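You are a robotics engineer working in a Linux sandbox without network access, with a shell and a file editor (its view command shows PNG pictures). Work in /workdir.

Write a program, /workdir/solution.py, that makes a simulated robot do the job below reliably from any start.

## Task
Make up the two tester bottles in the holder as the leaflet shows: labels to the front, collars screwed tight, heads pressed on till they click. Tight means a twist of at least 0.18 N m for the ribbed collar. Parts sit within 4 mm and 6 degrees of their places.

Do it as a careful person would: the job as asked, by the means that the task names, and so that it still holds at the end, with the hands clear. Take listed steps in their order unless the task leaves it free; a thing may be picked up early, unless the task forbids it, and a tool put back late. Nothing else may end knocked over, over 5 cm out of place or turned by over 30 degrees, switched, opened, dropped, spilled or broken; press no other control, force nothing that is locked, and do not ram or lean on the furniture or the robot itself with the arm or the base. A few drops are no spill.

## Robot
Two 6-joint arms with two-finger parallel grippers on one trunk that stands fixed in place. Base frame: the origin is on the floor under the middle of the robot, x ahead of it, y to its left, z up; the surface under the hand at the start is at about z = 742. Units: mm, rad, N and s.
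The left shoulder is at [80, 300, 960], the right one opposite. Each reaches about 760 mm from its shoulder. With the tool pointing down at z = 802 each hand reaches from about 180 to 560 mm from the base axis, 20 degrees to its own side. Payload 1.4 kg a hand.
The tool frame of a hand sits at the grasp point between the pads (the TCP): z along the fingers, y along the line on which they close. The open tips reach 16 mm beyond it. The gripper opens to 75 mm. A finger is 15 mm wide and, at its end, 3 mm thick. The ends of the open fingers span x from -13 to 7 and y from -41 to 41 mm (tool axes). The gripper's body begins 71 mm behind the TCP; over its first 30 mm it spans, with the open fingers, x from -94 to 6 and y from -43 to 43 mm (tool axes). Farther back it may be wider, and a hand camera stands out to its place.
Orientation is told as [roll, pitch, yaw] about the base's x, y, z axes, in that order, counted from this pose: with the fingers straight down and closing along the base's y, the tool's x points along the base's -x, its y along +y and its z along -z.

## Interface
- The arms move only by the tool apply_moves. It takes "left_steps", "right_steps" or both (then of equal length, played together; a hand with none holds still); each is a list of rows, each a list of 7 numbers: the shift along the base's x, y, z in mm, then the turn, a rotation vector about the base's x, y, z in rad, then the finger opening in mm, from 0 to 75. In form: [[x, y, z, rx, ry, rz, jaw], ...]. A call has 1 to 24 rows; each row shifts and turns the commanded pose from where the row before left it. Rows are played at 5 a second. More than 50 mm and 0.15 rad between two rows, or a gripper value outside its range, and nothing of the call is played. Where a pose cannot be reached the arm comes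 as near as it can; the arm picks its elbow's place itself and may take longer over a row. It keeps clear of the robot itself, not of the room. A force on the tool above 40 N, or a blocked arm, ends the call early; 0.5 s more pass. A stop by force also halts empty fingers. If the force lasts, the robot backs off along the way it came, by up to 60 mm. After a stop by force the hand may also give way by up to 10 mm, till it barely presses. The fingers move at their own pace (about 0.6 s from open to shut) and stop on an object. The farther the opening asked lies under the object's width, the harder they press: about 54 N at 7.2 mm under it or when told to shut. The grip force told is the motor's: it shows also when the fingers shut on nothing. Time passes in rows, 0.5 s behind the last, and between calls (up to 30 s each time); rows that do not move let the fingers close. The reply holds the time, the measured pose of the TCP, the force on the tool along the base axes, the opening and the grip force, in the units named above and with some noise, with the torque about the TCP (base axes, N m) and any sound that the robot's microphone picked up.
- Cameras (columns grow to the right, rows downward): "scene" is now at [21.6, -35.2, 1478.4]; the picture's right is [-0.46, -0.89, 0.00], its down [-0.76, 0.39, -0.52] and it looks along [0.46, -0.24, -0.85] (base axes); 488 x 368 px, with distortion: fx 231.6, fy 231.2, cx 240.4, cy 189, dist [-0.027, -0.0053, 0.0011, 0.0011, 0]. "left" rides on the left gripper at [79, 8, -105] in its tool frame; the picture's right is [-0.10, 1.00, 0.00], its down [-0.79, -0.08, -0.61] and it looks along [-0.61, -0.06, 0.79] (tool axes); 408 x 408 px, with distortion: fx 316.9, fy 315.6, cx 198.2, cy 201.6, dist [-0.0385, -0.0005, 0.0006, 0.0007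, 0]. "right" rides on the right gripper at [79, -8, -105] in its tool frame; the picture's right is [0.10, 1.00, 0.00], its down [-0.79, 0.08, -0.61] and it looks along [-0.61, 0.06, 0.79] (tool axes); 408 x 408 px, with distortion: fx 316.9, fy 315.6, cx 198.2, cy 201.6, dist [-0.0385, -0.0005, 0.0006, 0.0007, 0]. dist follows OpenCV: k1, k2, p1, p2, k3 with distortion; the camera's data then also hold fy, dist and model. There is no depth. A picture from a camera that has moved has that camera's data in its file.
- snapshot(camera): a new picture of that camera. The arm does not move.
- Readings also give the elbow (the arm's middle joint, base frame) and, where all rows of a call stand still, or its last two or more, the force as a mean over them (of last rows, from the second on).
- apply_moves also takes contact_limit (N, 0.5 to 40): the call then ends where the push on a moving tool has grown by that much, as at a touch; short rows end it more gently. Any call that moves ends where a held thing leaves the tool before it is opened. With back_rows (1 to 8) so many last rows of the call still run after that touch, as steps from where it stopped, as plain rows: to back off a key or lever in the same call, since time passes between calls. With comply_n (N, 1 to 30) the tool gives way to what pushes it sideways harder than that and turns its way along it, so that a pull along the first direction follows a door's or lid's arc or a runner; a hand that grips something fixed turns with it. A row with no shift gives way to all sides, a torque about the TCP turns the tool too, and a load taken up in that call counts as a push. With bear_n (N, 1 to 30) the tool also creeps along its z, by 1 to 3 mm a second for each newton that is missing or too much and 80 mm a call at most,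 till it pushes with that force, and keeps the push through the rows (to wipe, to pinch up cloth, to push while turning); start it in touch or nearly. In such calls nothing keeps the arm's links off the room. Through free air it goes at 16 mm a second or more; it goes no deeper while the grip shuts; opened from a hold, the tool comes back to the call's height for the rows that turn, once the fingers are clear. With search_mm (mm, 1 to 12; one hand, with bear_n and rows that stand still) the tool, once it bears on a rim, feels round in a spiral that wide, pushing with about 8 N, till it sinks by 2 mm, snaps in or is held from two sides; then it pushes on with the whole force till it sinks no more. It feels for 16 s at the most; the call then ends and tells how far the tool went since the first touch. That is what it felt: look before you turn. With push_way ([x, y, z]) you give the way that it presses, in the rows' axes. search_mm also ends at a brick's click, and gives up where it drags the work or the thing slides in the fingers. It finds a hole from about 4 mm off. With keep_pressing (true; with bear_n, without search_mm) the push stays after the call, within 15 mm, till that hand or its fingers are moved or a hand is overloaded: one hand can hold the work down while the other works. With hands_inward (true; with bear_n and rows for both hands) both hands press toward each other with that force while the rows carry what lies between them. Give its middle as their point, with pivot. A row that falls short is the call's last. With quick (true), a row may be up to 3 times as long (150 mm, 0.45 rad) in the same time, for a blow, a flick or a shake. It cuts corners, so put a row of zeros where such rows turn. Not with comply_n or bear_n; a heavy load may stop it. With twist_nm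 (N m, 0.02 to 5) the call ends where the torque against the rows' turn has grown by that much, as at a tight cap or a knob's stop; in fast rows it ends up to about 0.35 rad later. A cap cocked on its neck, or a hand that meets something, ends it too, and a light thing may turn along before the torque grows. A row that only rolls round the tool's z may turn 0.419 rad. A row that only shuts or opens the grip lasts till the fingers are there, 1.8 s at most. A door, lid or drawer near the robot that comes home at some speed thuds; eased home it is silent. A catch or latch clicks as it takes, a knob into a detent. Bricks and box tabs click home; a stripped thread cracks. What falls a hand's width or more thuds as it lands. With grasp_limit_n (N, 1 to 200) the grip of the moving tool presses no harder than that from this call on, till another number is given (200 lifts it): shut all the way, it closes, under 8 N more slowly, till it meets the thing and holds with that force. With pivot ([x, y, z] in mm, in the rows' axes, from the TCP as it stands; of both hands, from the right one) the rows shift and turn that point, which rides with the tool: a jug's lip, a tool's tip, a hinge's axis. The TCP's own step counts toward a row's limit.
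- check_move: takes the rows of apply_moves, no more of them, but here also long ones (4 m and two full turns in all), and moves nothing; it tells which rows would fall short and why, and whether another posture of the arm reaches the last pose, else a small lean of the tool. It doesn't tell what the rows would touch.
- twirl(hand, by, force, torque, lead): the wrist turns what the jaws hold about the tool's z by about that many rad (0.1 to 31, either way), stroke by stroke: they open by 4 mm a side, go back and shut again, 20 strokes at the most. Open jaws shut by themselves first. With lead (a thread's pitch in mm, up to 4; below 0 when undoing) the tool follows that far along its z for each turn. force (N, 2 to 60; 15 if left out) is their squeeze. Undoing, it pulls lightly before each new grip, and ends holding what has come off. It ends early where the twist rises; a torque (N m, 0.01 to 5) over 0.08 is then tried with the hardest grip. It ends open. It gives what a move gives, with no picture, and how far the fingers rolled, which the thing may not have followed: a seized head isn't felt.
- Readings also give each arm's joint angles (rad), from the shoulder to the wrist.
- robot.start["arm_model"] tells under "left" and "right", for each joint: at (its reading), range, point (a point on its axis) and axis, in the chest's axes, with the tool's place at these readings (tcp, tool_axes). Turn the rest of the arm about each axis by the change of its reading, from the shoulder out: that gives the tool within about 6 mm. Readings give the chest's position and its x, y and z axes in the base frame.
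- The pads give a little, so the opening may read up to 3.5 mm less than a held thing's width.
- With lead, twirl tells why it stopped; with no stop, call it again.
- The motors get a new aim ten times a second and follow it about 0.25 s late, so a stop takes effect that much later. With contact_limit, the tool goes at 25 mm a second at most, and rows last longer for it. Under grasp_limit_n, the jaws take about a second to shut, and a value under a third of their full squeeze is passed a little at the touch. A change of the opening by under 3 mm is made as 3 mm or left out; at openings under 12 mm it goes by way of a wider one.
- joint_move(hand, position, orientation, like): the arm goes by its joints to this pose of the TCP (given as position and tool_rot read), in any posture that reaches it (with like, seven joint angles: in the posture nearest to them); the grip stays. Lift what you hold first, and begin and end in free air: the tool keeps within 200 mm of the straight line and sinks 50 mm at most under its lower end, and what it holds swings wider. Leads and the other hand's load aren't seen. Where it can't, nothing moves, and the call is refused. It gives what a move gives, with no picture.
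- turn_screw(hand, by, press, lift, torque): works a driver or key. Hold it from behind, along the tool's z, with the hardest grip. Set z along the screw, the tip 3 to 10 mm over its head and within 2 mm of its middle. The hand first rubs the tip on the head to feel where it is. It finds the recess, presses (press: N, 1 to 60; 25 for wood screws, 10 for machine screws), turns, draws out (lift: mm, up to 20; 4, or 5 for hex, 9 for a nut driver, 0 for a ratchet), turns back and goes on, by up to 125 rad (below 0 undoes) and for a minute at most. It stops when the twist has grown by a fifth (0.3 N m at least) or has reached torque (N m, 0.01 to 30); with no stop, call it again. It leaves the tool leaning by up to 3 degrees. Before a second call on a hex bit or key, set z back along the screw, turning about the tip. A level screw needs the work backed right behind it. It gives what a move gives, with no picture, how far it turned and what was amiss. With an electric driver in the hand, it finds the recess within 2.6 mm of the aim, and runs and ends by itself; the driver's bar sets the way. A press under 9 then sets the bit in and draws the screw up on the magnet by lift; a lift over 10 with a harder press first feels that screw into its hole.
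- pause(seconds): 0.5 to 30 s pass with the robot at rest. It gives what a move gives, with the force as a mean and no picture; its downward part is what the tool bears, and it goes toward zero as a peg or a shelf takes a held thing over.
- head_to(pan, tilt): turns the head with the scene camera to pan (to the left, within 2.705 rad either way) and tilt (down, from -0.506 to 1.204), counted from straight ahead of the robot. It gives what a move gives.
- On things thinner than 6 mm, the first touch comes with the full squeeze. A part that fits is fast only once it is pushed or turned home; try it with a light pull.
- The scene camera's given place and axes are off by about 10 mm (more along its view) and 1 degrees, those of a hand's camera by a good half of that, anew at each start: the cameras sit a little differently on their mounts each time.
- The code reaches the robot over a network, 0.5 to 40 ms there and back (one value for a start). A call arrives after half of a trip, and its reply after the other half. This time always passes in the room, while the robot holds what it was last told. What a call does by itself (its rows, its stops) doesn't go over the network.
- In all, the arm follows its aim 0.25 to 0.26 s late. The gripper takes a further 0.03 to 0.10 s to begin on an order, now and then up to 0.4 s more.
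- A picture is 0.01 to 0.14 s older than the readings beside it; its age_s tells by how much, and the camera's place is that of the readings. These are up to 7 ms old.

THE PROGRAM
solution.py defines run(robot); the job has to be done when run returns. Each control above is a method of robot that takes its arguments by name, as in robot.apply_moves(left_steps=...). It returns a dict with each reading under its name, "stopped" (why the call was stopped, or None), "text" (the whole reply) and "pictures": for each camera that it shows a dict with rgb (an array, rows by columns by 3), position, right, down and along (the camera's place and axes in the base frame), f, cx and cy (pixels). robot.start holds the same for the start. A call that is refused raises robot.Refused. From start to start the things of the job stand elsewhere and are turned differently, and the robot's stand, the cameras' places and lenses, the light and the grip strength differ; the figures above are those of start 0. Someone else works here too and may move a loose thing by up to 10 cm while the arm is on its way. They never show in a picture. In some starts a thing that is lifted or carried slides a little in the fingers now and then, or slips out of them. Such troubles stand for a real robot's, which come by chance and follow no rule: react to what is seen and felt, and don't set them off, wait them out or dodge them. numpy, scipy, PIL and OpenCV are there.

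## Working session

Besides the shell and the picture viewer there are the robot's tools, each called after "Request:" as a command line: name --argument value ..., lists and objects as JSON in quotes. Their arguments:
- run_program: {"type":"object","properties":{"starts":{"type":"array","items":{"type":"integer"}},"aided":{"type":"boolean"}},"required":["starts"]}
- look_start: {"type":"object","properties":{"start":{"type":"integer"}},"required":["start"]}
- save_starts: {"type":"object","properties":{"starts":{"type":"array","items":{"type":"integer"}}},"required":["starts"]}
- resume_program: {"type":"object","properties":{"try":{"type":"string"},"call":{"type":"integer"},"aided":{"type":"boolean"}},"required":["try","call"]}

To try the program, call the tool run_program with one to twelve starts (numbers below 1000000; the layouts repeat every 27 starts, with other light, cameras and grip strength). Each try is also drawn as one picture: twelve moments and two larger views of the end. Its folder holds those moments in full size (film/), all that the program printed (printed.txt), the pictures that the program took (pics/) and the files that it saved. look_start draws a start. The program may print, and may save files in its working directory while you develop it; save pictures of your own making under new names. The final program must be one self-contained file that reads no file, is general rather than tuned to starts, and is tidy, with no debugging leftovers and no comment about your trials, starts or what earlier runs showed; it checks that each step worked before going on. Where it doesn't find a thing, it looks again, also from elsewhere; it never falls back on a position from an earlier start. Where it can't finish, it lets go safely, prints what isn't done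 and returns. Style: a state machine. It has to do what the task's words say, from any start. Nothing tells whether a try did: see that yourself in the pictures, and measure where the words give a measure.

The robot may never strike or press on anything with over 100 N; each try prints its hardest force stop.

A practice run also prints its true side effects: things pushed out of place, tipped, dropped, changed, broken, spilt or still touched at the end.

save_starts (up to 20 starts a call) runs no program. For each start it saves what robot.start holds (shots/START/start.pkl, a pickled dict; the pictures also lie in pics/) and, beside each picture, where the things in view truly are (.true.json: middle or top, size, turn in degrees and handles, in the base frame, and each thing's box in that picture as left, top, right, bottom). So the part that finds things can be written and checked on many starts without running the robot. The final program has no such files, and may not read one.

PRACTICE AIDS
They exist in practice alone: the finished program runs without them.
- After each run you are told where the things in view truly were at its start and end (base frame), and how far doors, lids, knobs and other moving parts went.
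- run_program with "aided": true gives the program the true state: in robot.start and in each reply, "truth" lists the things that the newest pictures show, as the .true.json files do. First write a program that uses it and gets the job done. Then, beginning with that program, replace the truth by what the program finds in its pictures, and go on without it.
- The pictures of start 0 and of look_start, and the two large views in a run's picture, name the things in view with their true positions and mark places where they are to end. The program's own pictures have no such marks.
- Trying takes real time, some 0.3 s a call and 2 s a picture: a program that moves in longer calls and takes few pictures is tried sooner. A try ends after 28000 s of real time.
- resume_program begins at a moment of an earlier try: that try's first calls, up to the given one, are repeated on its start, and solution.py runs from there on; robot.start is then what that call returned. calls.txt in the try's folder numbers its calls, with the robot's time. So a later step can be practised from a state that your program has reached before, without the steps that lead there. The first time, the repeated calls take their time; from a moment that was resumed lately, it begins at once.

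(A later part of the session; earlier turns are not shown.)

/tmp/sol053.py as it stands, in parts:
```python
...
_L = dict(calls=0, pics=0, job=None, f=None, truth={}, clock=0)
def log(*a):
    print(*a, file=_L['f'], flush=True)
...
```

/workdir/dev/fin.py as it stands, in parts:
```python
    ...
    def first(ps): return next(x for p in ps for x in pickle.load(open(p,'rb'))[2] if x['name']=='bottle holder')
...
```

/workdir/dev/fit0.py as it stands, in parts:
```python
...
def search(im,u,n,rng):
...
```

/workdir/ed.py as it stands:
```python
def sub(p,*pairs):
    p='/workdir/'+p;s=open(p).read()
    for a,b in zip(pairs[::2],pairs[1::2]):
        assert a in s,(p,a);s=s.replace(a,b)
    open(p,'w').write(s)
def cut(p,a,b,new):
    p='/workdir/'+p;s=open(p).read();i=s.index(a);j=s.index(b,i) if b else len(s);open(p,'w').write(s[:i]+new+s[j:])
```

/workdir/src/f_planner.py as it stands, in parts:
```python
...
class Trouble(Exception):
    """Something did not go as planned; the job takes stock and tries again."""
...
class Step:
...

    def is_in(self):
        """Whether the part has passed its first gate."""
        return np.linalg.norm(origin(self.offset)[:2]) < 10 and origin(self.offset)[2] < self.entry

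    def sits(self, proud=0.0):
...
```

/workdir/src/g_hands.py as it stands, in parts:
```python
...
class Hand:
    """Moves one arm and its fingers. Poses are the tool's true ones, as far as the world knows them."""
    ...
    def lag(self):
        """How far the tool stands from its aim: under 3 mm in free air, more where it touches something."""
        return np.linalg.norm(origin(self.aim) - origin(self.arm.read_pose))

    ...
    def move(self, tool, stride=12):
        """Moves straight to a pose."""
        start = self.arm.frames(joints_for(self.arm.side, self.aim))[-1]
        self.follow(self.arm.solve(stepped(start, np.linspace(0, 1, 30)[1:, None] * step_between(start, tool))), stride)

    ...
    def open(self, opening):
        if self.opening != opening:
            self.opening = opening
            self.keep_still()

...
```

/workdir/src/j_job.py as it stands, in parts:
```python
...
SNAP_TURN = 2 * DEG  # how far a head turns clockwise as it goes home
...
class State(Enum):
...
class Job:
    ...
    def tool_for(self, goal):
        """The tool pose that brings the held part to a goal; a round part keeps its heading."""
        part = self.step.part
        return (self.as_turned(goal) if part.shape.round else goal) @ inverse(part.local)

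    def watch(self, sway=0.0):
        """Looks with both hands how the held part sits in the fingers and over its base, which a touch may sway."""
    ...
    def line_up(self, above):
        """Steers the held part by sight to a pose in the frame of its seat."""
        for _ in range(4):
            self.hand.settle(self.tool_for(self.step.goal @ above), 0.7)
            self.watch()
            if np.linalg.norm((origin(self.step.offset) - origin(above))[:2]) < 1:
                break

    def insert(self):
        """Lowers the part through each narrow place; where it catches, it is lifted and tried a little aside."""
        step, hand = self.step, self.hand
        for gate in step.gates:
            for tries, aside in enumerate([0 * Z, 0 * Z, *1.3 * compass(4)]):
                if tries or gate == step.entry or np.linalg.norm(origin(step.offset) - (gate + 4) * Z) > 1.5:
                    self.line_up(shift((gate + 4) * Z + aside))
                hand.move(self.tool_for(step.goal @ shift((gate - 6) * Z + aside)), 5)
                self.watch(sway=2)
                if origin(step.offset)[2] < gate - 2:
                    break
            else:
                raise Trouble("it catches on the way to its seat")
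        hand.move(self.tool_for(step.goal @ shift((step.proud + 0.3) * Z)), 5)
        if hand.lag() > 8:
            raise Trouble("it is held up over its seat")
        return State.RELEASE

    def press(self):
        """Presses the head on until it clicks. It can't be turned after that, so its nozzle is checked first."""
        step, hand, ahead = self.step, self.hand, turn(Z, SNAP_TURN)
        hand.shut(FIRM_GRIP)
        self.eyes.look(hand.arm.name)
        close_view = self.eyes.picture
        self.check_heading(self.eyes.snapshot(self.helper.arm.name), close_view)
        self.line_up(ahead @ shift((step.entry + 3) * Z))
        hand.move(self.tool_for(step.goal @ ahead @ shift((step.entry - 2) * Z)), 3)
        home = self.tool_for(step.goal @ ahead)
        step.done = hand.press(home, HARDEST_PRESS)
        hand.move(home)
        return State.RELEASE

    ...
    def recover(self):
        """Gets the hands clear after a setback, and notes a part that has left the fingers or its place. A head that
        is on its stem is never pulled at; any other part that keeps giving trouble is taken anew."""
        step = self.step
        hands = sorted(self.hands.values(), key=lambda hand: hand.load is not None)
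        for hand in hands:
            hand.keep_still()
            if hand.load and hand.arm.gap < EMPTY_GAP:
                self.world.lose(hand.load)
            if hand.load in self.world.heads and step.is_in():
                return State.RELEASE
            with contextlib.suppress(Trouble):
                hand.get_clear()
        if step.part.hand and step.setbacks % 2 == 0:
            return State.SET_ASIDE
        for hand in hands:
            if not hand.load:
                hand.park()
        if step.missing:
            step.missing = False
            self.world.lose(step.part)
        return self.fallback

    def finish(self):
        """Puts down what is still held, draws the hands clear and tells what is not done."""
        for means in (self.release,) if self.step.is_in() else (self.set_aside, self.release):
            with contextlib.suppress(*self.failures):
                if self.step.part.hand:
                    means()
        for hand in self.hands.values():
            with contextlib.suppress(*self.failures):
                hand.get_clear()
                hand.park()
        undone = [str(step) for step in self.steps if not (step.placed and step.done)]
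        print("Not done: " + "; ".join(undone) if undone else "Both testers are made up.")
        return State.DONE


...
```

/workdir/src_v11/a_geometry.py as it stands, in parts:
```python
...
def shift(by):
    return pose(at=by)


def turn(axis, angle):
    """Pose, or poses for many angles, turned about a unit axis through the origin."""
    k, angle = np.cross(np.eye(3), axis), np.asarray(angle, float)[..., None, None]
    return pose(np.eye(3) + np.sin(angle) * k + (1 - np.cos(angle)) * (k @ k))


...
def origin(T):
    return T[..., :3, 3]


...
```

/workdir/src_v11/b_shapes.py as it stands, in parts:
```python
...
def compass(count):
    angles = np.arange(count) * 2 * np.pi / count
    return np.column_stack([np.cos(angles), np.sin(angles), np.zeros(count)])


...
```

```bash
cd /workdir; cat mk.sh fin.sh lg.sh ed.py; cat dev/e18.py; ls dev; ls runs | tail -40; grep -n "STEM_\|NECK_TOP\|FLANGE" src/b_shapes.py | head -20
```

```text
#!/bin/bash
# mk.sh [extra python lines | file]
cd /workdir; { for f in src/[a-y]_*.py; do cat $f; echo; done; cat dev/z_dev.py; for a in "$@"; do if [ -f "$a" ]; then cat "$a"; else echo "$a"; fi; done; } > solution.py; python3 -c "import solution"
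#!/bin/bash
cd /workdir; python3 - <<'P'
import glob
open('solution.py','w').write('\n\n\n'.join(open(f).read().strip('\n') for f in sorted(glob.glob('src/[a-y]_*.py')))+'\n')
P
python3 -c "import solution"
#!/bin/bash
# lg.sh RUN from to [calls]: log section, pictures reduced to the working part
python3 - "$@" <<'P'
import sys,re,glob
r=sys.argv[1];d=sorted(glob.glob(f'/workdir/runs/{r}*' if '_' not in r else f'/workdir/runs/{r.split("_")[0]}_start{r.split("_")[1]}'))[0]
N=['grbo','pibo','grri','piri','pu0','pu1','co0','co1','he0','he1'];on=False;i=-1
for l in open(d+'/log.txt'):
    m=re.match(r'== \w+ step(-?\d+)',l)
    if m: i=int(m[1])
    if on and re.search(sys.argv[3],l): break
    on=on or re.search(sys.argv[2],l)
    if not on: continue
    k=l[:7]
    if l.startswith('  p') and k==globals().get('last'): continue
    last=k
    if l.startswith('   ') and len(sys.argv)<5 and not l.startswith('    ^'): continue
    if l.startswith('  p') and i>=0: l=re.sub(r' (ho|bobo|pubo|grbo|pibo|grri|piri|pu\d|co\d|he\d)(\d+:\d+)',lambda m:m[0] if m[1] in(N[i],N[i%2] if i>1 else 'ho',N[4+i%2] if i>5 else '') else '',l)
    print(re.sub(r'\[ ','[',re.sub(r'(?<=\S) +',' ',l.rstrip()))[:330])
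P
def sub(p,*pairs):
    p='/workdir/'+p;s=open(p).read()
    for a,b in zip(pairs[::2],pairs[1::2]):
        assert a in s,(p,a);s=s.replace(a,b)
    open(p,'w').write(s)
def cut(p,a,b,new):
    p='/workdir/'+p;s=open(p).read();i=s.index(a);j=s.index(b,i) if b else len(s);open(p,'w').write(s[:i]+new+s[j:])
def EXPERIMENT(job):
    w=job.world
    for h in job.hands.values(): h.opening=h.arm.gap; h.opening=min(h.opening,75); job.eyes.set_camera(h.arm)
    job.eyes.snapshot('scene')
    T={x['name']:x for x in _L['truth']}; a,b=(np.array(T[c+' bottle']['centre']) for c in COLOURS)
    H=shift((a+b)/2-w.bottles[0].shape.middle[2]*Z)@turn(Z,np.arctan2(-(a-b)[0],(a-b)[1]))@shift((-POCKET_X,0,-PLATE_TOP))
    w.put(w.table,shift(origin(H)*Z),spread(0,(0,0,1))); w.put(w.holder,H,spread((0,0,1),(1,1,.1)),w.table)
    w.put(w.pump_board,H@shift((30,-256,0)),spread((0,0,4),(10,10,.1)),w.table)
    for s in job.steps: w.put(s.part,s.goal,spread((.2,.2,1),(.7,.7,.3)),s.base,frame=s.goal)
    job.eyes.look('scene')
    for i in (6,7):
        step=job.step=job.steps[i]; job.state=State.TIGHTEN
        al=shift(origin(step.goal))@step.hold.grips(range(10,41,10)).reshape(-1,4,4)
        al=al[np.abs(al[:,:3,1]@step.goal[:3,0])<.1]
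        C={a:job.planner.handling_cost(a,al,0,step.hold,w.stack_on(step.base)) for a in job.hands}
        arm=min(C,key=lambda a:C[a].min()); hand=job.hands[arm]; g=inverse(step.goal)@al[C[arm].argmin()]
        g=turn(Z,np.arctan(g[0,1]/g[1,1]))@g
        mid=carry(w.holder.pose,80*Z)
        for aside,d in ((0,400),(-.5,280),(.5,280)): job.eyes.go_and_look(arm,mid,arm.bearing(mid)+aside,d,behind=[w.holder,*w.bottles])
        at=lambda d: step.goal@turn(Z,d*DEG)@g
        hand.open(step.hold.opening); hand.travel(backed_off(at(6),80)); job.eyes.look(arm.name); hand.move(backed_off(at(6),30)); job.eyes.look(arm.name); hand.move(at(6)); job.eyes.look(arm.name)
        hand.move(at(6)); Y=lambda:int(_yaw(hand.reply)[2:]); M=lambda:hand.reply[arm.name+'_moment'][2]
        y0,m0=Y(),M(); hand.shut(FIRM_GRIP); o=[]
        for d in np.arange(6,-10.1,-1):
            hand.move(at(d),8); o.append(f"{M():.2f}@{(Y()-y0+180)%360-180}")
            if M()>.5: break
        print(COLOURS[i-6],'free',m0,'| Nm@deg',' '.join(o))
        hand.open(step.hold.opening); hand.move(at(0)); hand.move(backed_off(at(0),80)); hand.park()
_run=run
def run(robot):
    robot.start['pictures']={c:robot.snapshot(camera=c)['pictures'][c] for c in ('left','right')}
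    _run(robot)
ba0.py
bulk.py
core.py
e1.py
e10.py
e11.py
e18.py
e19.py
e2.py
e3.py
e30.py
e4.py
e5.py
e6.py
e7.py
e8.py
e9.py
exlib.py
fing.py
fit0.py
fitshape.py
fr.py
fs1.py
fs2.py
g.json
gaps.py
h1.py
h2.py
h3.py
h4.py
h5.py
kerr.py
kin.py
lagstat.py
mont.py
ortho.py
ov.py
pics.py
r9.py
show0.py
t2.py
t3.py
t4.py
t5.py
t6.py
t70.py
t71.py
t72.py
t73.py
t74.py
t75.py
t76.py
t77.py
t_ik.py
truecam.py
v.py
z_dev.py
zoom.py
061_start314
061_start315
061_start316
061_start317
061_start318
061_start319
061_start320
061_start321
062_start309
063_start308
064_start308
065_start312
066_start322
066_start323
066_start324
066_start325
066_start326
066_start327
066_start328
066_start329
066_start330
066_start331
066_start332
066_start333
067_start334
067_start335
067_start336
067_start337
067_start338
067_start339
067_start340
067_start341
067_start342
067_start343
067_start344
067_start345
068_start341
069_start341
070_start341
071_start341
176:SHOULDER_TOP, NECK_TOP = 130.0, 160.0
177:FLANGE, STEM_STEP, STEM_TOP = 148.0, 176.0, 186.0
189:              barrel("white", 116, FLANGE, 6.9, rims=()), barrel("white", FLANGE, 150, 11.6),
190:              barrel("white", 150, STEM_STEP, 5.9), barrel("white", STEM_STEP, 184.5, 4.3, rims=()),
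191:              barrel("white", 184.5, STEM_TOP, 4.3, 3, rims=(False, True))],
220:    return Shape([bottle_body(paint), barrel(paint, SHOULDER_TOP - 0.1, NECK_TOP, 11.8, bore=8.5),
```

```bash
cd /workdir; cat dev/z_dev.py; cat dev/e30.py; sed -n 170,230p src/b_shapes.py; ls runs/069_start341/st | tr '\n' ' '; cat runs/067_start341/printed.txt
```

```text
# ---- development harness
import pickle, os, time, io, traceback, sys
np.set_printoptions(suppress=True, linewidth=220, precision=1)
_G = globals()
_L = dict(calls=0, pics=0, job=None, f=None, truth={}, clock=0)
def log(*a):
    print(*a, file=_L['f'], flush=True)
def _short(t):
    w = _L['job'].world
    n = ''.join(x[:2] for x in t.name.split())
    for g in (w.pumps, w.collars, w.heads):
        if t in g: n += str(g.index(t))
    return n
def _statics():
    d = {k: v for k, v in _G.items() if isinstance(v, (Shape, Hold, type)) and not k.startswith('_')}
    d.update({f'State.{s.name}': s for s in State})
    return d
def _dump(job, path):
    ids = {id(v): k for k, v in _statics().items()}; ids[id(job.robot)] = 'robot'; ids[id(job.failures)] = 'none'
    class P(pickle.Pickler):
        def persistent_id(self, o):
            return 'none' if isinstance(o, Picture) else ids.get(id(o))
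    with open(path, 'wb') as f: P(f).dump(job)
def _load(path, robot):
    d = _statics(); d['robot'] = robot; d['none'] = None
    class U(pickle.Unpickler):
        def persistent_load(self, k): return _G[k + 'S'][0] if k.endswith('_HOLD') else d[k]
    job = U(open(path, 'rb')).load(); w = job.world
    if not hasattr(w, 'floor_heights'): w.floor_heights = {w.holder: PLATE_TOP, w.bottle_board: BOARD_TOP, w.pump_board: BOARD_TOP}
    job.planner.arms = list(w.arms.values())
    if robot: job.failures = (Trouble, robot.Refused, ValueError)
    if not hasattr(job, 'fallback'): job.fallback = State.CHOOSE
    for i, s in enumerate(job.steps): s.holds = (BOTTLE_HOLDS, RING_HOLDS, PUMP_HOLDS, COLLAR_HOLDS, HEAD_HOLDS)[i // 2]
    return job
class _Robot:
    def __init__(s, r): s._r = r; s.start = r.start; s.Refused = r.Refused
    def __getattr__(s, n):
        def call(**kw):
            _L['calls'] += 1
            r = getattr(s._r, n)(**kw)
            if n == 'snapshot':
                _L['pics'] += 1; _L['truth'] = r.get('truth') or []
                job = _L['job']; d = dict(r['pictures'][kw['camera']]); d['rgb'] = cv2.imencode('.png', np.asarray(d['rgb']))[1]
                pickle.dump((kw['camera'], d, _L['truth']), open(f"st/p{_L['pics']:03d}.pkl", 'wb')); _dump(job, f"st/p{_L['pics']:03d}.job")
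            elif n == 'apply_moves':
                h = 'left' if 'left_steps' in kw else 'right'; R = np.array(kw[h + '_steps'])
                o = {k: v for k, v in kw.items() if not k.endswith('steps')}
                extra = {k: v for k, v in r.items() if not k.startswith(('left_', 'right_', 'left joints', 'right joints', 'chest', 'head', 'text', 'pictures', 'clock', 'truth', 'stop'))}
                log(f"   c{_L['calls']} t{r['clock']:.0f} {h[0]} n{len(R)} d{R[:, :3].sum(0)} r{R[:, 3:6].sum(0) / DEG} j{R[-1, 6]:.0f} {o or ''} -> {np.array(r[h + '_position'])} F{np.array(r[h + '_contact_force'])} M{r[h + '_moment']} g{r[h + '_finger_gap']}/{r[h + '_finger_force']} {(r['stopped'] or '')[:70]} {extra or ''}{_yaw(r)}")
            elif n != 'head_to':
                log(f"   c{_L['calls']} {n} {kw}", {k: v for k, v in r.items() if not k.startswith(('chest', 'head', 'text', 'pictures', 'truth')) and not any(x in k for x in ('elbow', 'joint', 'rot'))})
            return r
        return call
_NM = {'holder': 'bottle holder', 'green ring': 'green neck ring', 'pink ring': 'pink neck ring', 'collar': 'ribbed collar', 'head': 'pump head'}
def _true(t):
    c = carry(t.pose, t.shape.middle)
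    T = [x for x in _L['truth'] if x['name'] == _NM.get(t.name, t.name)]
    return min(T, key=lambda x: np.linalg.norm(c - x['centre'])) if T else None
def _yaw(r):
    job = _L['job']
    if job.state is not State.TIGHTEN or not r.get('truth'): return ''
    _L['truth'] = r['truth']; a, b = _true(job.step.part), _true(job.step.base)
    return f" Y{(b['yaw'] - a['yaw']) % 360:.0f}" if a and b else ''
def _rel(job):
    st = job.step
    if not st or not st.part.known: return ''
    p = st.part; o = ''
    r = to_twist(inverse(st.goal) @ p.pose)
    if np.linalg.norm(r[3:5]) < 30: o += f" seat{r[3:]} ax{z_axis(inverse(st.goal) @ p.pose)[:2] / DEG}" + ('' if p.shape.round else f" yaw{r[2] / DEG:.1f}") + f" btilt{tilt(st.base.pose) / DEG:.1f}"
    if p.hand: o += f" inhand{carry(p.local, st.hold.height * Z)} a{z_axis(p.local)[:2] / DEG}"
    for t in (p, st.base):
        x = _true(t)
        if x: o += f" T{carry(t.pose, t.shape.middle) - x['centre']}" + (f"/{x.get('tilt')}" if x.get('tilt') else '')
    return o
def _wrap(cls, name, after):
    f = getattr(cls, name)
    def g(self, *a, **k):
        r = f(self, *a, **k); after(self, r, *a, **k); return r
    setattr(cls, name, g)
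def _after_obs(w, m, pic, subjects, seek=True, **k):
    if seek and _L['f'] and sys._getframe(2).f_code.co_name not in ('try_out', 'heading_holds', '<listcomp>'): log(f"  p{_L['pics']} {pic.camera[0]} " + ' '.join(f"{_short(k)}{v.due}:{v.share * 100:.0f}" for k, v in m.items() if v.due) + _rel(_L['job']))
_wrap(World, 'observe', _after_obs)
_wrap(Finder, 'hints', lambda s, r: _L['f'] and log('  hints', *r, (lambda x: x and (x['centre'], x.get('yaw'), x.get('tilt')))(_true(s.thing)) or ''))
_wrap(Finder, 'find', lambda s, r: _L['f'] and (t := s.thing) and log(f"  find {_short(t)} {r} {origin(t.pose)} h{heading(t.pose) / DEG:.0f} t{tilt(t.pose) / DEG:.0f}", (lambda x: x and (x['centre'], x.get('yaw'), x.get('tilt')))(_true(t)) or ''))
_adv = Job.advance
class _Stop(BaseException): pass
def _advance(job):
    i = next((i for i, s in enumerate(job.steps) if s is job.step), -1)
    log(f"== {job.state.name} step{i} {job.step.part.name if job.step else ''} call{_L['calls']} cpu{time.process_time():.0f}")
    _dump(job, f"st/c{_L['calls']}_{job.state.name}.job")
    if STOP and STOP(job, i): raise _Stop
    _adv(job)
Job.advance = _advance
Trouble.__init__ = lambda s, *a: (Exception.__init__(s, *a), _L['f'] and 'torque grew' not in a[0] and log('!! Trouble', a[0][:110]), None)[2]
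def run(robot):
    os.makedirs('st', exist_ok=True); _L['f'] = open('log.txt', 'w'); robot = _Robot(robot)
    if RESUME:
        job = _load(RESUME, robot); _L['calls'] = int(os.path.basename(RESUME)[1:].split('_')[0])
    else: job = Job(robot)
    _L['job'] = job
    try:
        if EXPERIMENT: EXPERIMENT(job)
        else: job.run()
    except _Stop: pass
    except Exception: log(traceback.format_exc()); print(traceback.format_exc()[-400:])
    log(f"end calls{_L['calls']} pics{_L['pics']} cpu{time.process_time():.0f}")
STOP = RESUME = EXPERIMENT = None
_wrap(Hand, 'play', lambda h, r, *a, **k: _L['f'] and h.lag() > 2 and log('      lag', origin(h.aim) - origin(h.arm.read_pose), (joints_for(h.arm.side, h.aim) - h.arm.joints) * 1000))
_wrap(Job, 'spring_back', lambda j, r: _L['f'] and log(f'@@ shift {r / DEG:.1f}'))
def run(robot):
    s=robot.start;print({k:v for k,v in s.items() if k.startswith('right') and 'elbow' not in k and 'allow' not in k},s.get('heard'))
    robot.snapshot(camera='right');robot.snapshot(camera='left')
    for x in robot.snapshot(camera='right').get('truth') or []:
        if 'pump' in x['name'] and -160<x['centre'][1]<-100: print(x)
        return result


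# Every thing has its origin in the middle of its foot; its front faces along -x.
PLATE_TOP, POCKET_TOP, POCKET_X, POCKET_Y = 12.0, 52.0, 5.0, 50.0
BOARD_TOP, RACK_TOP, RACK_X, RACK_HOLE_Y = 8.0, 168.0, 48.3, 35.0
SHOULDER_TOP, NECK_TOP = 130.0, 160.0
FLANGE, STEM_STEP, STEM_TOP = 148.0, 176.0, 186.0

HOLDER = Shape([sticker("yellow", (-39.5, 0, PLATE_TOP + 0.1), (21.6, 120.3, 0)),
                block("plate", (0, 0, 5.8), (99.7, 219, 11.6)),
                *(block("pocket", (POCKET_X, y, 32), (54, 72, 40), wall=5.65) for y in (POCKET_Y, -POCKET_Y))])
BOTTLE_BOARD = Shape([block("board", (0, 0, 4), (160, 190, BOARD_TOP))])
RACK_BOARD = Shape([block("board", (0, 0, 4), (160, 210, BOARD_TOP))])
RACK = Shape([block("board", (RACK_X, 0, RACK_TOP - 1.5), (36, 150, 3.5)),
              *(block("board", (RACK_X, y, 86.5), (35.2, 5.7, 157)) for y in (72.1, -72.1))])
PUMP_BOARD = Shape(RACK_BOARD.solids + RACK.solids)
PEGS = Shape([pipe("board", (-39.9, y, 0), (-39.9, y, BOARD_TOP + 9), 4, ()) for y in (-24.3, -74.5)])
PUMP = Shape([barrel("white", 0, 106, 2.55, rims=(True, False)), barrel("white", 106, 116, 2.55, 6.9, rims=()),
              barrel("white", 116, FLANGE, 6.9, rims=()), barrel("white", FLANGE, 150, 11.6),
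              barrel("white", 150, STEM_STEP, 5.9), barrel("white", STEM_STEP, 184.5, 4.3, rims=()),
              barrel("white", 184.5, STEM_TOP, 4.3, 3, rims=(False, True))],
             [beads(2 * Z, 110 * Z, 3), beads(118 * Z, 180 * Z, 7), [(0, 0, 149, 10)]], [(1, 0, 0.06), (1, 0, -0.2)])
RIBS, RIB_RADIUS = 36, 16.4
COLLAR = Shape([barrel("white", 0, 18, 16, bore=13, rims=(True, False)),
                barrel("white", 18, 20, 16, bore=6.3, rims=(False, True))],
               [beads(11 * out + 5 * Z, 11 * out + 15 * Z, 5) for out in compass(8)], [Z, X, -Z])
HEAD = Shape([barrel("black", 0, 11, 8.3, rims=(True, False)), barrel("black", 11, 21, 12, rims=(True, False)),
              barrel("black", 21, 22, 12, 11.2, rims=(False, True)),
              pipe("black", (-11.5, 0, 16.5), (-30.5, 0, 16.5), 3.5, ()),
              pipe("black", (-30, 0, 16.6), (-36.3, 0, 12.6), 3.4, (False, True))],
             [[(0, 0, 8, 8), (0, 0, 13, 12)], beads((-14, 0, 16.5), (-35, 0, 14), 4)],
             [Z, (0.24, 1, 0), (0.24, -1, 0), -Z, (0.34, 0, 1), (0.24, 1, 0.32), (0.24, -1, 0.32)])


def bottle_body(paint, wide=9.9, narrow=3.7):
    """A box with widely rounded sides and shoulder, and a narrowly rounded foot."""
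    posts = np.array([(1, 1, 0), (-1, 1, 0), (-1, -1, 0), (1, -1, 0)]) * (19 - wide, 28 - wide, 0)
    top, foot = posts + (SHOULDER_TOP - wide) * Z, posts + narrow * Z
    normals = unit(np.vstack([compass(24), *(compass(16) + up * Z for up in (-1, 0.5, 1.5)), Z, -Z]))
    foot_rim = (foot[:, None] + (wide - narrow) * compass(48)).reshape(-1, 3)
    planes = np.minimum(bounding_planes(top, normals, wide), bounding_planes(foot_rim, normals, narrow))
    edges = []
    for i, out in enumerate((wide - narrow) * compass(4)):
        edges += [straight_edge(foot[i], top[i], (wide, wide)), straight_edge(top[i - 1], top[i], (wide, wide)),
                  straight_edge(foot[i - 1] + out, foot[i] + out, (narrow, narrow))]
    return Solid(paint, (CORNERS + Z) * (19, 28, SHOULDER_TOP / 2), planes, np.vstack(edges))


def bottle_shape(paint):
    return Shape([bottle_body(paint), barrel(paint, SHOULDER_TOP - 0.1, NECK_TOP, 11.8, bore=8.5),
                  sticker("label", (-19.3, 0, 77.7), (0, 38, 54.8)), sticker("band", (-19.3, 0, 110.7), (0, 38, 11.1))],
                 [beads((x, y, 10), (x, y, 120), 10) for x in (-9, 9) for y in (-18, 0, 18)]
                 + [beads(135 * Z, 148 * Z, 12)], [Z, X, -X, Y, -Y])


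def ring_shape(paint):
    return Shape([barrel(paint, 0.15, 11.85, 18.35, bore=13.4)], [[(*(14 * out + 6 * Z), 5) for out in compass(12)]], [Z, X])


# The robot's own parts: a finger (at zero opening) and the palm in the tool's frame, then the links.
c0_SURVEY.job c100_LOCATE.job c110_PICK.job c120_CHOOSE.job c121_CARRY.job c126_INSERT.job c12_INSPECT.job c133_RELEASE.job c135_CHECK.job c137_CHOOSE.job c138_PICK.job c151_CHOOSE.job c152_CARRY.job c158_INSERT.job c166_RELEASE.job c168_CHECK.job c170_CHOOSE.job c171_PICK.job c185_CHOOSE.job c186_CARRY.job c191_INSERT.job c217_RELEASE.job c219_CHECK.job c221_CHOOSE.job c222_PICK.job c231_CHOOSE.job c232_CARRY.job c237_INSERT.job c267_RELEASE.job c269_CHECK.job c271_CHOOSE.job c272_PICK.job c284_CHOOSE.job c285_CARRY.job c290_INSERT.job c317_RELEASE.job c319_CHECK.job c321_CHOOSE.job c322_TIGHTEN.job c36_CHOOSE.job c37_PICK.job c383_CHOOSE.job c384_PICK.job c393_CHOOSE.job c394_CARRY.job c400_INSERT.job c425_RELEASE.job c427_CHECK.job c429_CHOOSE.job c430_TIGHTEN.job c48_CHOOSE.job c49_CARRY.job c502_CHOOSE.job c503_PICK.job c515_CHOOSE.job c516_CARRY.job c521_PRESS.job c545_RELEASE.job c547_CHECK.job c549_CHOOSE.job c54_INSERT.job c550_PICK.job c561_CHOOSE.job c562_CARRY.job c567_PRESS.job c582_RELEASE.job c584_CHECK.job c586_CHOOSE.job c586_FINISH.job c61_RELEASE.job c63_CHECK.job c66_CHOOSE.job c67_PICK.job c78_CHOOSE.job c79_CARRY.job c84_INSERT.job c94_RELEASE.job c96_CHECK.job c99_CHOOSE.job p001.job p001.pkl p002.job p002.pkl p003.job p003.pkl p004.job p004.pkl p005.job p005.pkl p006.job p006.pkl p007.job p007.pkl p008.job p008.pkl p009.job p009.pkl p010.job p010.pkl p011.job p011.pkl p012.job p012.pkl p013.job p013.pkl p014.job p014.pkl p015.job p015.pkl p016.job p016.pkl p017.job p017.pkl p018.job p018.pkl p019.job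 p019.pkl p020.job p020.pkl p021.job p021.pkl p022.job p022.pkl p023.job p023.pkl p024.job p024.pkl p025.job p025.pkl p026.job p026.pkl p027.job p027.pkl p028.job p028.pkl p029.job p029.pkl p030.job p030.pkl p031.job p031.pkl p032.job p032.pkl p033.job p033.pkl p034.job p034.pkl p035.job p035.pkl p036.job p036.pkl p037.job p037.pkl p038.job p038.pkl p039.job p039.pkl p040.job p040.pkl p041.job p041.pkl p042.job p042.pkl p043.job p043.pkl p044.job p044.pkl p045.job p045.pkl p046.job p046.pkl p047.job p047.pkl p048.job p048.pkl p049.job p049.pkl p050.job p050.pkl p051.job p051.pkl p052.job p052.pkl p053.job p053.pkl p054.job p054.pkl p055.job p055.pkl p056.job p056.pkl p057.job p057.pkl p058.job p058.pkl p059.job p059.pkl p060.job p060.pkl p061.job p061.pkl p062.job p062.pkl p063.job p063.pkl p064.job p064.pkl p065.job p065.pkl p066.job p066.pkl p067.job p067.pkl p068.job p068.pkl p069.job p069.pkl p070.job p070.pkl p071.job p071.pkl p072.job p072.pkl p073.job p073.pkl p074.job p074.pkl p075.job p075.pkl p076.job p076.pkl p077.job p077.pkl p078.job p078.pkl p079.job p079.pkl p080.job p080.pkl p081.job p081.pkl p082.job p082.pkl p083.job p083.pkl p084.job p084.pkl p085.job p085.pkl p086.job p086.pkl p087.job p087.pkl p088.job p088.pkl p089.job p089.pkl p090.job p090.pkl p091.job p091.pkl p092.job p092.pkl p093.job p093.pkl p094.job p094.pkl p095.job p095.pkl p096.job p096.pkl p097.job p097.pkl p098.job p098.pkl p099.job p099.pkl p100.job p100.pkl p101.job p101.pkl p102.job p102.pkl p103.job p103.pkl p104.job p104.pkl p105.job p105.pkl p106.job p106.pkl p107.job p107.pkl p108.job p108.pkl p109.job p109.pkl p110.job p110.pkl p111.job p111.pkl p112.job p112.pkl p113.job p113.pkl p114.job p114.pkl p115.job p115.pkl p116.job p116.pkl p117.job p117.pkl p118.job p118.pkl p119.job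 p119.pkl p120.job p120.pkl p121.job p121.pkl p122.job p122.pkl p123.job p123.pkl p124.job p124.pkl p125.job p125.pkl p126.job p126.pkl p127.job p127.pkl p128.job p128.pkl p129.job p129.pkl p130.job p130.pkl p131.job p131.pkl p132.job p132.pkl p133.job p133.pkl p134.job p134.pkl p135.job p135.pkl p136.job p136.pkl p137.job p137.pkl p138.job p138.pkl p139.job p139.pkl p140.job p140.pkl p141.job p141.pkl p142.job p142.pkl p143.job p143.pkl p144.job p144.pkl p145.job p145.pkl p146.job p146.pkl p147.job p147.pkl p148.job p148.pkl p149.job p149.pkl p150.job p150.pkl p151.job p151.pkl p152.job p152.pkl p153.job p153.pkl p154.job p154.pkl p155.job p155.pkl p156.job p156.pkl p157.job p157.pkl p158.job p158.pkl p159.job p159.pkl p160.job p160.pkl p161.job p161.pkl p162.job p162.pkl p163.job p163.pkl p164.job p164.pkl p165.job p165.pkl p166.job p166.pkl p167.job p167.pkl p168.job p168.pkl p169.job p169.pkl p170.job p170.pkl p171.job p171.pkl p172.job p172.pkl p173.job p173.pkl p174.job p174.pkl p175.job p175.pkl p176.job p176.pkl p177.job p177.pkl p178.job p178.pkl p179.job p179.pkl p180.job p180.pkl p181.job p181.pkl p182.job p182.pkl p183.job p183.pkl p184.job p184.pkl p185.job p185.pkl p186.job p186.pkl p187.job p187.pkl p188.job p188.pkl p189.job p189.pkl p190.job p190.pkl p191.job p191.pkl p192.job p192.pkl p193.job p193.pkl p194.job p194.pkl p195.job p195.pkl p196.job p196.pkl p197.job p197.pkl p198.job p198.pkl p199.job p199.pkl p200.job p200.pkl p201.job p201.pkl p202.job p202.pkl p203.job p203.pkl p204.job p204.pkl p205.job p205.pkl p206.job p206.pkl p207.job p207.pkl p208.job p208.pkl p209.job p209.pkl p210.job p210.pkl p211.job p211.pkl p212.job p212.pkl p213.job p213.pkl p214.job p214.pkl p215.job p215.pkl p216.job p216.pkl p217.job p217.pkl p218.job p218.pkl p219.job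 p219.pkl p220.job p220.pkl p221.job p221.pkl p222.job p222.pkl p223.job p223.pkl p224.job p224.pkl p225.job p225.pkl p226.job p226.pkl collar for the green bottle: the left arm stopped in row 13 (left hand): the force on the tool passed its limit at 40 N (the readings are from after the stop); the commanded pose is now the measured one
head for the pink bottle: the right arm fell short
head for the pink bottle: it is not where it was
head for the pink bottle: it is nowhere to be seen
head for the pink bottle: it is nowhere to be seen
head for the pink bottle: it faces another way than it seemed
Both testers are made up.
```

```bash
cd /workdir; ./lg.sh 069_341 '== PRESS' '== CHOOSE' 1 | cut -c1-260
```

```text
== PRESS step8 head call521 cpu104
   c522 t740 r n3 d[0. 0. 0.] r[0. 0. 0.] j0 {'grasp_limit_n': 45} -> [462.8 -29.9 995.8] F[-3.1 -1.1 -1.6] M[0.05, -0.01, -0.01] g23.0/45.0
  p201 r grbo23:83 pu072:84 he0130:82 seat[-0.8 0.5 23.7] ax[-0.4 1.2] yaw1.2 btilt0.0 inhand[-1.1 0.1 6.6] a[-28.9 1.1] T[-13.2 2.8 12.4]/1 T[-13.6 1.8 11.7]
   c525 t744 r n3 d[0.6 -0.9 -10.9] r[1. 0.1 0.9] j0 -> [462.6 -29.8 984.9] F[2.3 3. 1. ] M[-0.02, -0.01, -0.03] g23.0/44.8
   c526 t745 r n2 d[0.3 -0.5 0.2] r[0. -0.1 0.1] j0 -> [462.7 -31. 985.9] F[-5.7 -3.2 -3. ] M[0.0, -0.03, -0.05] g23.0/44.8
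   c527 t746 r n2 d[0.3 -0.1 -0.1] r[0. -0.1 0.1] j0 -> [462.9 -31.1 986.2] F[-1.5 0.2 -1.8] M[0.0, 0.01, -0.01] g23.0/44.3
   c528 t747 r n2 d[0.2 -0.1 -0.2] r[0. -0. 0.1] j0 -> [462.9 -31. 986.1] F[-1.1 0.2 -0.5] M[0.0, -0.03, -0.03] g23.0/45.1
  p203 r grbo42:93 pu071:87 he0131:86 seat[-1. 1. 13.1] ax[0.1 0.3] yaw1.9 btilt0.0 inhand[-1.4 0.2 7.1] a[-28.9 1.2] T[-13.2 2.6 12.1] T[-13.5 1.6 11.9]
  p204 l grbo164:95 pu045:76 he062:81 seat[-1.5 0.7 13.6] ax[0.2 0.2] yaw2.0 btilt0.0 inhand[-1.1 0.1 6.6] a[-29. 1.1] T[-13.8 2.4 12.5] T[-13.6 1.7 11.8]
   c531 t749 r n2 d[1.1 -0.9 0.2] r[0.1 -0.2 -0.1] j0 -> [463.3 -31.3 984.6] F[3.1 2.9 0.8] M[0.01, 0.03, -0.03] g23.0/44.5
   c532 t750 r n2 d[0.4 -0.2 0.4] r[0. -0. 0.] j0 -> [464.2 -32.3 984.5] F[-0.5 -0.5 -0.2] M[-0.02, -0.02, -0.05] g23.0/45.0
   c533 t751 r n2 d[0.1 0.1 0.4] r[0.1 -0. 0. ] j0 -> [465.1 -31.5 987.1] F[-2.2 -0.3 -1.8] M[-0.02, -0.03, 0.02] g23.0/45.0
   c534 t752 r n2 d[-0.2 -0.2 -0.4] r[0. 0.1 0. ] j0 -> [463.5 -32.5 984.8] F[2.9 2.6 1.4] M[-0.02, 0.0, 0.01] g23.0/44.7
  p205 r grbo45:95 pu063:81 he0129:88 seat[-0.3 -0.7 11.7] ax[-0.1 0.5] yaw2.0 btilt0.0 inhand[-1.4 0.2 7. ] a[-29. 1.3] T[-13. 2.1 11.7] T[-13.8 1.6 12.1]
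  p206 l grbo164:95 pu045:67 he061:79 seat[-0.7 -0.9 12. ] ax[-0.1 0.5] yaw2.0 btilt0.0 inhand[-1.2 0.2 6.7] a[-28.9 1.3] T[-13.4 2. 12. ] T[-13.8 1.7 12. ]
   c537 t754 r n2 d[0.1 0.3 0.2] r[0.3 0.1 0. ] j0 -> [464.5 -31.8 986.4] F[-1.9 -0.2 -0.7] M[-0.02, 0.0, -0.01] g23.0/44.7
  p207 r grbo39:93 pu072:89 he0131:83 seat[0.3 0.5 13.4] ax[0.1 0.1] yaw2.2 btilt0.0 inhand[-1.2 0.2 7.1] a[-29.2 1.3] T[-13.3 1.9 12.6]/1 T[-13.8 1.4 12.2]
  p208 l grbo164:95 pu045:76 he063:77 seat[-0.1 0.4 13.7] ax[0.1 -0. ] yaw2.2 btilt0.0 inhand[-1.1 0.2 6.8] a[-29.1 1.2] T[-13.7 1.8 12.9]/1 T[-13.9 1.5 12.1]
   c540 t756 r n3 d[0.1 -0.4 -5.4] r[-0.1 -0.3 -0.1] j0 -> [465.2 -32. 981.6] F[3.3 2.1 1.7] M[-0.01, 0.0, -0.05] g23.0/44.8
   c541 t756 r n2 d[-2.7 -1.5 -4.3] r[-0.6 1. 0. ] j0 -> [464.9 -32.7 979.7] F[-0.8 -0.8 1.7] M[0.01, -0.02, -0.06] g23.0/44.7
      lag [-3. -1. -3.2] [3. 5. -1.6 15.5 4.3 2.2]
   c542 t758 r n3 d[-3.7 -2.2 -9.2] r[-0.9 1.4 0. ] j0 -> [464.7 -31.6 975.3] F[-3.4 -2.3 4. ] M[-0.02, 0.01, 0.0] g23.0/44.3
      lag [-6.5 -4.3 -8. ] [1.3 6.3 7.7 27. 3.6 -0.3]
   c543 t759 r n3 d[-3.9 -2.3 -11.5] r[-0.8 1.3 0. ] j0 -> [465.5 -31.4 969.5] F[-2. -1.2 11. ] M[-0.05, 0.06, 0.02] g23.0/44.6
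      lag [-11.2 -6.8 -13.7] [1.4 16.9 3.3 54.2 0.5 -0.5]
   c544 t760 r n3 d[-4.5 -2.6 -13. ] r[-0.9 1.4 0.1] j0 -> [466.3 -31.8 962. ] F[-0.5 0.7 16.8] M[-0.17, 0.07, -0.05] g23.0/45.6 {'heard': 'snap'}
      lag [-16.5 -9. -19.2] [3.1 22.6 7.9 72.8 -0.2 3.1]
   c545 t761 r n4 d[14.3 8.7 29.9] r[3.1 -5. -0.2] j0 -> [465.5 -31.6 973. ] F[4. 3.3 2.6] M[-0.02, 0.03, -0.03] g23.0/44.8
== RELEASE step8 head call545 cpu109
   c546 t762 r n2 d[0. 0. 0.] r[0. 0. 0.] j40 -> [465. -31.6 973.7] F[1.1 0.7 0.4] M[0.0, 0.01, 0.0] g40.0/0.1
   c547 t764 r n5 d[-13.2 -5.4 43.3] r[0. 0. 0.1] j40 -> [451.8 -38. 1014.7] F[-3.6 -1.6 -2.4] M[0.04, -0.03, 0.01] g40.0/0.0
== CHECK step8 head call547 cpu109
  p209 l grbo162:95 pu033:72 he083:88 seat[1.2 -0.4 0.6] ax[-1.3 -2.4] yaw-0.1 btilt0.0 T[-14.1 1.9 12.8]/1 T[-14.3 2.3 12.5]
  p210 r grbo19:82 pu027:77 he0113:88 seat[0.7 0.5 0.7] ax[-1.5 -1.8] yaw0.9 btilt0.0 T[-14.7 2.3 12.8]/1 T[-14.3 2. 12.5]
```

```bash
cd /workdir; ls runs/067_start341 runs/068_start341 runs/070_start341 runs/071_start341 | head -60; grep -n "" runs/067_start341/calls.txt | sed -n 1,3p; for r in 068 070 071; do echo == $r; cat runs/${r}_start341/printed.txt | cut -c1-600; head -3 runs/${r}_start341/calls.txt | cut -c1-200; done
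```

```text
runs/067_start341:
calls.txt
film
film.png
pics
printed.txt
solution.py

runs/068_start341:
calls.txt
film
film.png
pics
printed.txt
solution.py

runs/070_start341:
calls.txt
film
film.png
pics
printed.txt
solution.py

runs/071_start341:
calls.txt
film
film.png
pics
printed.txt
solution.py
1:1 2.8 s apply_moves
2:2 4.1 s apply_moves
3:3 4.2 s snapshot
== 068
clock: 911.2
left_position: [414.3, 50.5, 1028.3]
left_tool_rot: [0.082, -0.618, -1.34]
left_contact_force: [-2.6, 1.0, -2.2]
left_mean force: [-2.84, 1.08, -1.75]
left_moment: [0.01, -0.05, 0.03]
left_finger_gap: 74.9
left_finger_force: 0.1
left_joint angles: [0.536, 0.29, 0.0, 1.361, 0.977, 1.203, -0.682]
left_elbow: [141.8, 251.1, 1213.1]
right_position: [481.4, -132.7, 977.7]
right_tool_rot: [0.061, -0.584, -0.038]
right_contact_force: [1.3, 0.0, 0.2]
right_mean force: [1.13, 0.2, 0.73]
right_moment: [0.0, -0.01, 0.03]
right_finger_gap: 40.0
right_finger_force: 0.0
right_joint angles: [0.41, 0.34, 0.0, 1.494, 0.749, 1.756, 0.377]
right_elbow: [158.9, -256.8, 1209.0]
right hand out of reach, approached as far as the arm can: row 1 (row 1: the arm can't take that pose from this posture; short by 0.0 mm and 0.07 rad)
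right joints allow a turn about the tool's z of: [1.571, -2.443]
chest position: [-0.0, -0.0, 959.9]
chest axes: [[1.0, 0.0, 0.0], [0.0, 1.0, 0.0], [0.0, 0.0, 1.0]]
head pan, tilt: [0.0, 1.002]
stops so far: 1, the hardest at 40 N
{'name': 'pink bottle', 'centre': [469.0, -137.0, 837.0], 'size': [56.0, 38.0, 160.0], 'yaw': -90.0, 'tilt': 0, 'foot_top_z': [757.0, 917.0]}
{'name': 'pink neck ring', 'centre': [470.0, -136.0, 891.0], 'size': [37.0, 35.0, 12.0], 'yaw': -166.0, 'tilt': 0, 'foot_top_z': [885.0, 897.0]}
{'name': 'ribbed collar', 'centre': [468.0, -36.0, 912.0], 'size': [32.0, 30.0, 20.0], 'yaw': -74.0, 'tilt': 0, 'foot_top_z': [902.0, 922.0]}
{'name': 'pump head', 'centre': [455.0, -36.0, 956.0], 'size': [24.0, 50.0, 22.0], 'yaw': -91.0, 'tilt': 1, 'foot_top_z': [944.0, 967.0]}
{'name': 'ribbed collar', 'centre': [469.0, -137.0, 912.0], 'size': [32.0, 30.0, 20.0], 'yaw': -30.0, 'tilt': 0, 'foot_top_z': [902.0, 922.0]}
{'name': 'pump head', 'centre': [466.0, -140.0, 969.0], 'size': [24.0, 50.0, 22.0], 'yaw': -87.0, 'tilt': 28, 'foot_top_z': [946.0, 992.0]}
1 2.8 s apply_moves
2 4.1 s apply_moves
3 4.2 s snapshot
== 070
{'right_position': [473.1, -132.9, 978.4], 'right_tool_rot': [0.052, -0.537, -0.026], 'right_contact_force': [-4.4, -1.6, 2.8], 'right_moment': [0.07, 0.0, 0.04], 'right_finger_gap': 23.0, 'right_finger_force': 44.9, 'right_joint angles': [0.41, 0.349, 0.0, 1.463, 0.813, 1.74, 0.377]} None
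{'name': 'pump', 'centre': [469.0, -137.0, 861.0], 'size': [23.0, 23.0, 186.0], 'yaw': -62.0, 'tilt': 0, 'foot_top_z': [768.0, 954.0]}
{'name': 'pump head', 'centre': [461.0, -137.0, 965.0], 'size': [24.0, 50.0, 22.0], 'yaw': -91.0, 'tilt': 2, 'foot_top_z': [953.0, 976.0]}
1 2.8 s apply_moves
2 4.1 s apply_moves
3 4.2 s snapshot
== 071
{'right_position': [473.7, -132.8, 970.7], 'right_tool_rot': [0.05, -0.536, -0.024], 'right_contact_force': [0.3, 0.9, 16.3], 'right_moment': [-0.01, 0.16, -0.01], 'right_finger_gap': 23.0, 'right_finger_force': 44.9, 'right_joint angles': [0.41, 0.354, 0.0, 1.485, 0.789, 1.74, 0.377]} None
{'name': 'pump', 'centre': [470.0, -137.0, 855.0], 'size': [23.0, 23.0, 186.0], 'yaw': -62.0, 'tilt': 1, 'foot_top_z': [762.0, 948.0]}
{'name': 'pump head', 'centre': [463.0, -137.0, 959.0], 'size': [24.0, 50.0, 22.0], 'yaw': -91.0, 'tilt': 1, 'foot_top_z': [947.0, 971.0]}
1 2.8 s apply_moves
2 4.1 s apply_moves
3 4.2 s snapshot
```

```bash
cd /workdir; cat > dev/pr.py <<'E'
import sys,re,glob,numpy as np
for d in sorted(sum([glob.glob(f'runs/{r}_*') for r in sys.argv[1:]],[])):
    try: L=open(d+'/log.txt').read()
    except: continue
    for blk in re.findall(r'== PRESS.*?(?=\n== )',L,re.S):
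        out=[];z=None;ref=None;seats=[]
        for l in blk.split('\n'):
            m=re.search(r'-> \[(.*?)\] F\[(.*?)\]',l)
            if m:
                z=float(m[1].split()[2]);F=float(m[2].split()[2])
                if ref is not None: out.append(f"{z-ref:.1f}:{F:.0f}"+('*' if 'snap' in l else ''))
            m=re.search(r'^  p\d+ (\w) .*seat\[(.*?)\]',l)
            if m:
                s=np.array(m[2].split(),float); ref=z-s[2]; seats.append(s)
                if s[2]>9: out=[]
                else: out.append(f"<{s[0]:.1f},{s[1]:.1f},{s[2]:.1f}>")
        print(d[5:8],d[14:],len(seats),' '.join(out))
E
python3 dev/pr.py 061 066 069
```

```text
061 313 9 9.2:3 7.3:2 2.8:6 -1.5:11 -8.5:17* 0.2:-2
061 313 4 9.0:2 8.0:2 5.2:4 -0.1:8 -6.4:14* 0.3:-1
061 314 5 9.0:3 6.9:0 2.4:8 -3.2:12 -10.4:15* 1.2:1
061 314 10 8.1:-1 7.0:1 2.8:6 -2.1:8 -9.5:16* 0.3:0
061 315 3 10.0:1 7.8:4 2.5:7 -2.6:12 -9.9:18* 0.8:1
061 315 6 9.8:1 7.7:1 2.1:4 -2.5:10 -9.4:18* 1.3:2
061 316 6 8.9:-1 6.7:3 1.1:6 -4.3:10 -11.5:16* 0.5:-2
061 316 5 9.0:3 6.4:1 1.1:6 -4.5:10 -12.4:16* 0.3:-0
061 317 5 9.4:2 7.3:-0 2.4:5 -3.7:10 -11.1:19* 0.4:2
061 317 7 9.7:2 7.8:3 3.3:5 -1.8:12 -8.9:15* 1.3:2
061 318 3 9.6:2 7.5:4 3.2:3 -0.5:9 -4.5:14 -12.0:16* 1.2:2
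061 318 7 9.0:-1 7.1:3 2.3:6 -2.5:11 -9.4:18* 1.1:2
061 319 3 9.4:1 7.4:1 2.8:8 -2.8:13 -9.7:18* 0.3:-1
061 319 4 8.7:2 6.9:2 3.0:5 -1.6:10 -7.3:12 -14.6:21* 1.1:-1
061 320 3 9.4:1 8.2:2 3.8:6 -0.1:8 -3.8:14 -10.1:17* 1.0:-1
061 320 6 9.1:2 7.4:5 2.8:8 -1.9:12 -9.7:16* 1.8:-0
061 321 3 9.1:2 6.7:1 2.1:7 -3.0:12 -10.0:16* 1.0:2
061 321 3 9.0:3 7.1:1 2.0:4 -2.2:12 -9.2:17* 1.1:-2
066 322 6 9.3:-2 6.1:4 1.5:7 -3.9:10 -11.3:16* 0.2:0
066 322 5 9.5:2 6.8:0 1.6:8 -3.3:13 -10.9:17* 0.8:3
066 323 7 8.9:2 6.6:1 2.1:8 -2.4:11 -9.9:16* 1.1:-1
066 323 3 8.2:1 6.3:2 2.9:5 -1.3:10 -7.9:16* -0.3:1
066 324 3 9.1:1 7.2:4 3.6:7 -1.0:11 -7.0:14* 0.8:-1
066 324 4 8.3:2 7.2:1 4.2:6 -0.5:11 -5.8:14 -12.0:20* 0.0:-3
066 325 3 8.8:1 6.8:3 1.5:6 -4.1:11 -11.8:18* 0.6:-3
066 325 4 9.5:0 7.9:3 3.0:3 -2.1:12 -9.5:14* 0.6:2
066 326 3 9.0:3 7.6:3 3.5:5 -2.1:10 -9.5:15* 0.2:-2
066 326 5 9.3:1 6.9:4 1.3:3 -4.2:12 -12.2:16* 0.3:-3
066 327 3 9.1:2 7.5:3 3.3:6 -2.1:9 -9.4:17* -0.1:-2
066 327 6 9.6:1 8.1:3 3.2:6 -1.4:11 -7.9:15* 0.6:0
066 328 7 9.6:2 7.8:2 3.9:5 -0.4:7 -4.8:12 -11.0:17* 0.9:-0
066 328 5 9.5:-1 7.3:3 3.0:6 -2.5:10 -10.4:16* 0.9:-2
066 329 5 9.1:1 7.6:1 4.0:6 -1.2:12 -8.2:14* -0.2:-1
066 329 4 7.8:2 6.7:2 3.1:6 -1.0:9 -7.6:14* 0.0:-0
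066 330 3 8.2:1 6.0:3 1.1:7 -4.4:9 -12.7:16* 0.2:1
066 330 5 8.8:1 6.5:0 1.7:5 -3.6:11 -10.8:16* 0.6:-2
066 331 11 9.6:1 7.1:4 3.2:4 -0.2:11 -6.5:13* 0.4:2
066 331 3 7.5:2 6.0:4 2.3:6 -1.6:12 -7.2:15* -0.5:-2
066 332 3 8.8:2 7.2:4 2.0:6 -3.6:10 -10.7:15* 0.5:-2
066 332 4 9.2:2 7.0:2 2.6:5 -2.3:11 -8.8:14* 0.2:1
066 333 3 8.9:-3 7.1:3 2.3:4 -2.5:13 -10.2:16* 0.7:-2
066 333 4 9.1:2 7.1:3 2.7:4 -2.2:10 -9.2:17* 0.1:-1
069 341 8 9.6:2 7.7:2 3.3:4 -2.5:11 -10.0:17* 1.0:3
069 341 5 8.8:2 6.9:1 2.7:6 -1.9:10 -8.9:13* 1.0:-2
```

```bash
cd /workdir; PYTHONPATH=. python3 - <<'E'
from ed import *
cut('src/j_job.py','    def insert(self):','    def press(self):','''    def pass_gate(self, gate, angle=0.0):
        """Lowers the part, turned by an angle, through a narrow place; if it catches, it is lifted and tried a little aside."""
        step, turned = self.step, turn(Z, angle)
        for tries, aside in enumerate([0 * Z, 0 * Z, *1.3 * compass(4)]):
            if tries or gate == step.entry or np.linalg.norm(origin(step.offset) - (gate + 4) * Z) > 1.5:
                self.line_up(shift((gate + 4) * Z + aside) @ turned)
            self.hand.move(self.tool_for(step.goal @ shift((gate - 6) * Z + aside) @ turned), 5)
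            self.watch(sway=2)
            if step.is_past(gate):
                return
        raise Trouble("it catches on the way to its seat")

    def insert(self):
        """Lowers the part to where it rests."""
        step, hand = self.step, self.hand
        for gate in step.gates:
            self.pass_gate(gate)
        hand.move(self.tool_for(step.goal @ shift((step.proud + 0.3) * Z)), 5)
        if hand.lag() > 8:
            raise Trouble("it is held up over its seat")
        return State.RELEASE

''')
sub('src/j_job.py','''        step, hand, ahead = self.step, self.hand, turn(Z, SNAP_TURN)
''','''        step, hand = self.step, self.hand
''','''        self.line_up(ahead @ shift((step.entry + 3) * Z))
        hand.move(self.tool_for(step.goal @ ahead @ shift((step.entry - 2) * Z)), 3)
        home = self.tool_for(step.goal @ ahead)
''','''        self.pass_gate(step.entry, SNAP_TURN)
        home = self.tool_for(step.goal @ turn(Z, SNAP_TURN))
''','''"""Presses the head on until it clicks. It can't be turned after that, so its nozzle is checked first."""''',
'''"""Slides the head onto the stem and presses until it clicks. It can't be turned after that, so its nozzle
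        is checked first."""''',
'step.is_in():\n                return','step.is_past(step.entry):\n                return',
'self.step.is_in() else','self.step.is_past(self.step.entry) else')
sub('src/f_planner.py','''    def is_in(self):
        """Whether the part has passed its first gate."""
        return np.linalg.norm(origin(self.offset)[:2]) < 10 and origin(self.offset)[2] < self.entry
''','''    def is_past(self, gate):
        return np.linalg.norm(origin(self.offset)[:2]) < 10 and origin(self.offset)[2] < gate - 2
''')
E
grep -n "is_in\b" src/*; ls runs/066_start3{22,25,28,31}/st/*PRESS* runs/069*/st/*PRESS*
cat > dev/e31.py <<'E'
_mv=Hand.move; _n=[0]
def _move(h,tool,stride=12):
    if stride==5 and _L['job'].state is State.PRESS and _n[0]<len(BIAS):
        tool=shift(BIAS[_n[0]])@tool; _n[0]+=1
        _mv(h,shift(10*Z)@tool,6)
    return _mv(h,tool,stride)
Hand.move=_move
E
./mk.sh dev/e31.py "BIAS=[(4,0,0),(0,3,0),(-3.5,0,0)]" "RESUME='/workdir/runs/069_start341/st/c567_PRESS.job'"
```

```text
runs/066_start322/st/c509_PRESS.job
runs/066_start322/st/c547_PRESS.job
runs/066_start325/st/c486_PRESS.job
runs/066_start325/st/c521_PRESS.job
runs/066_start328/st/c533_PRESS.job
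runs/066_start328/st/c575_PRESS.job
runs/066_start331/st/c544_PRESS.job
runs/066_start331/st/c596_PRESS.job
runs/069_start341/st/c521_PRESS.job
runs/069_start341/st/c567_PRESS.job
```

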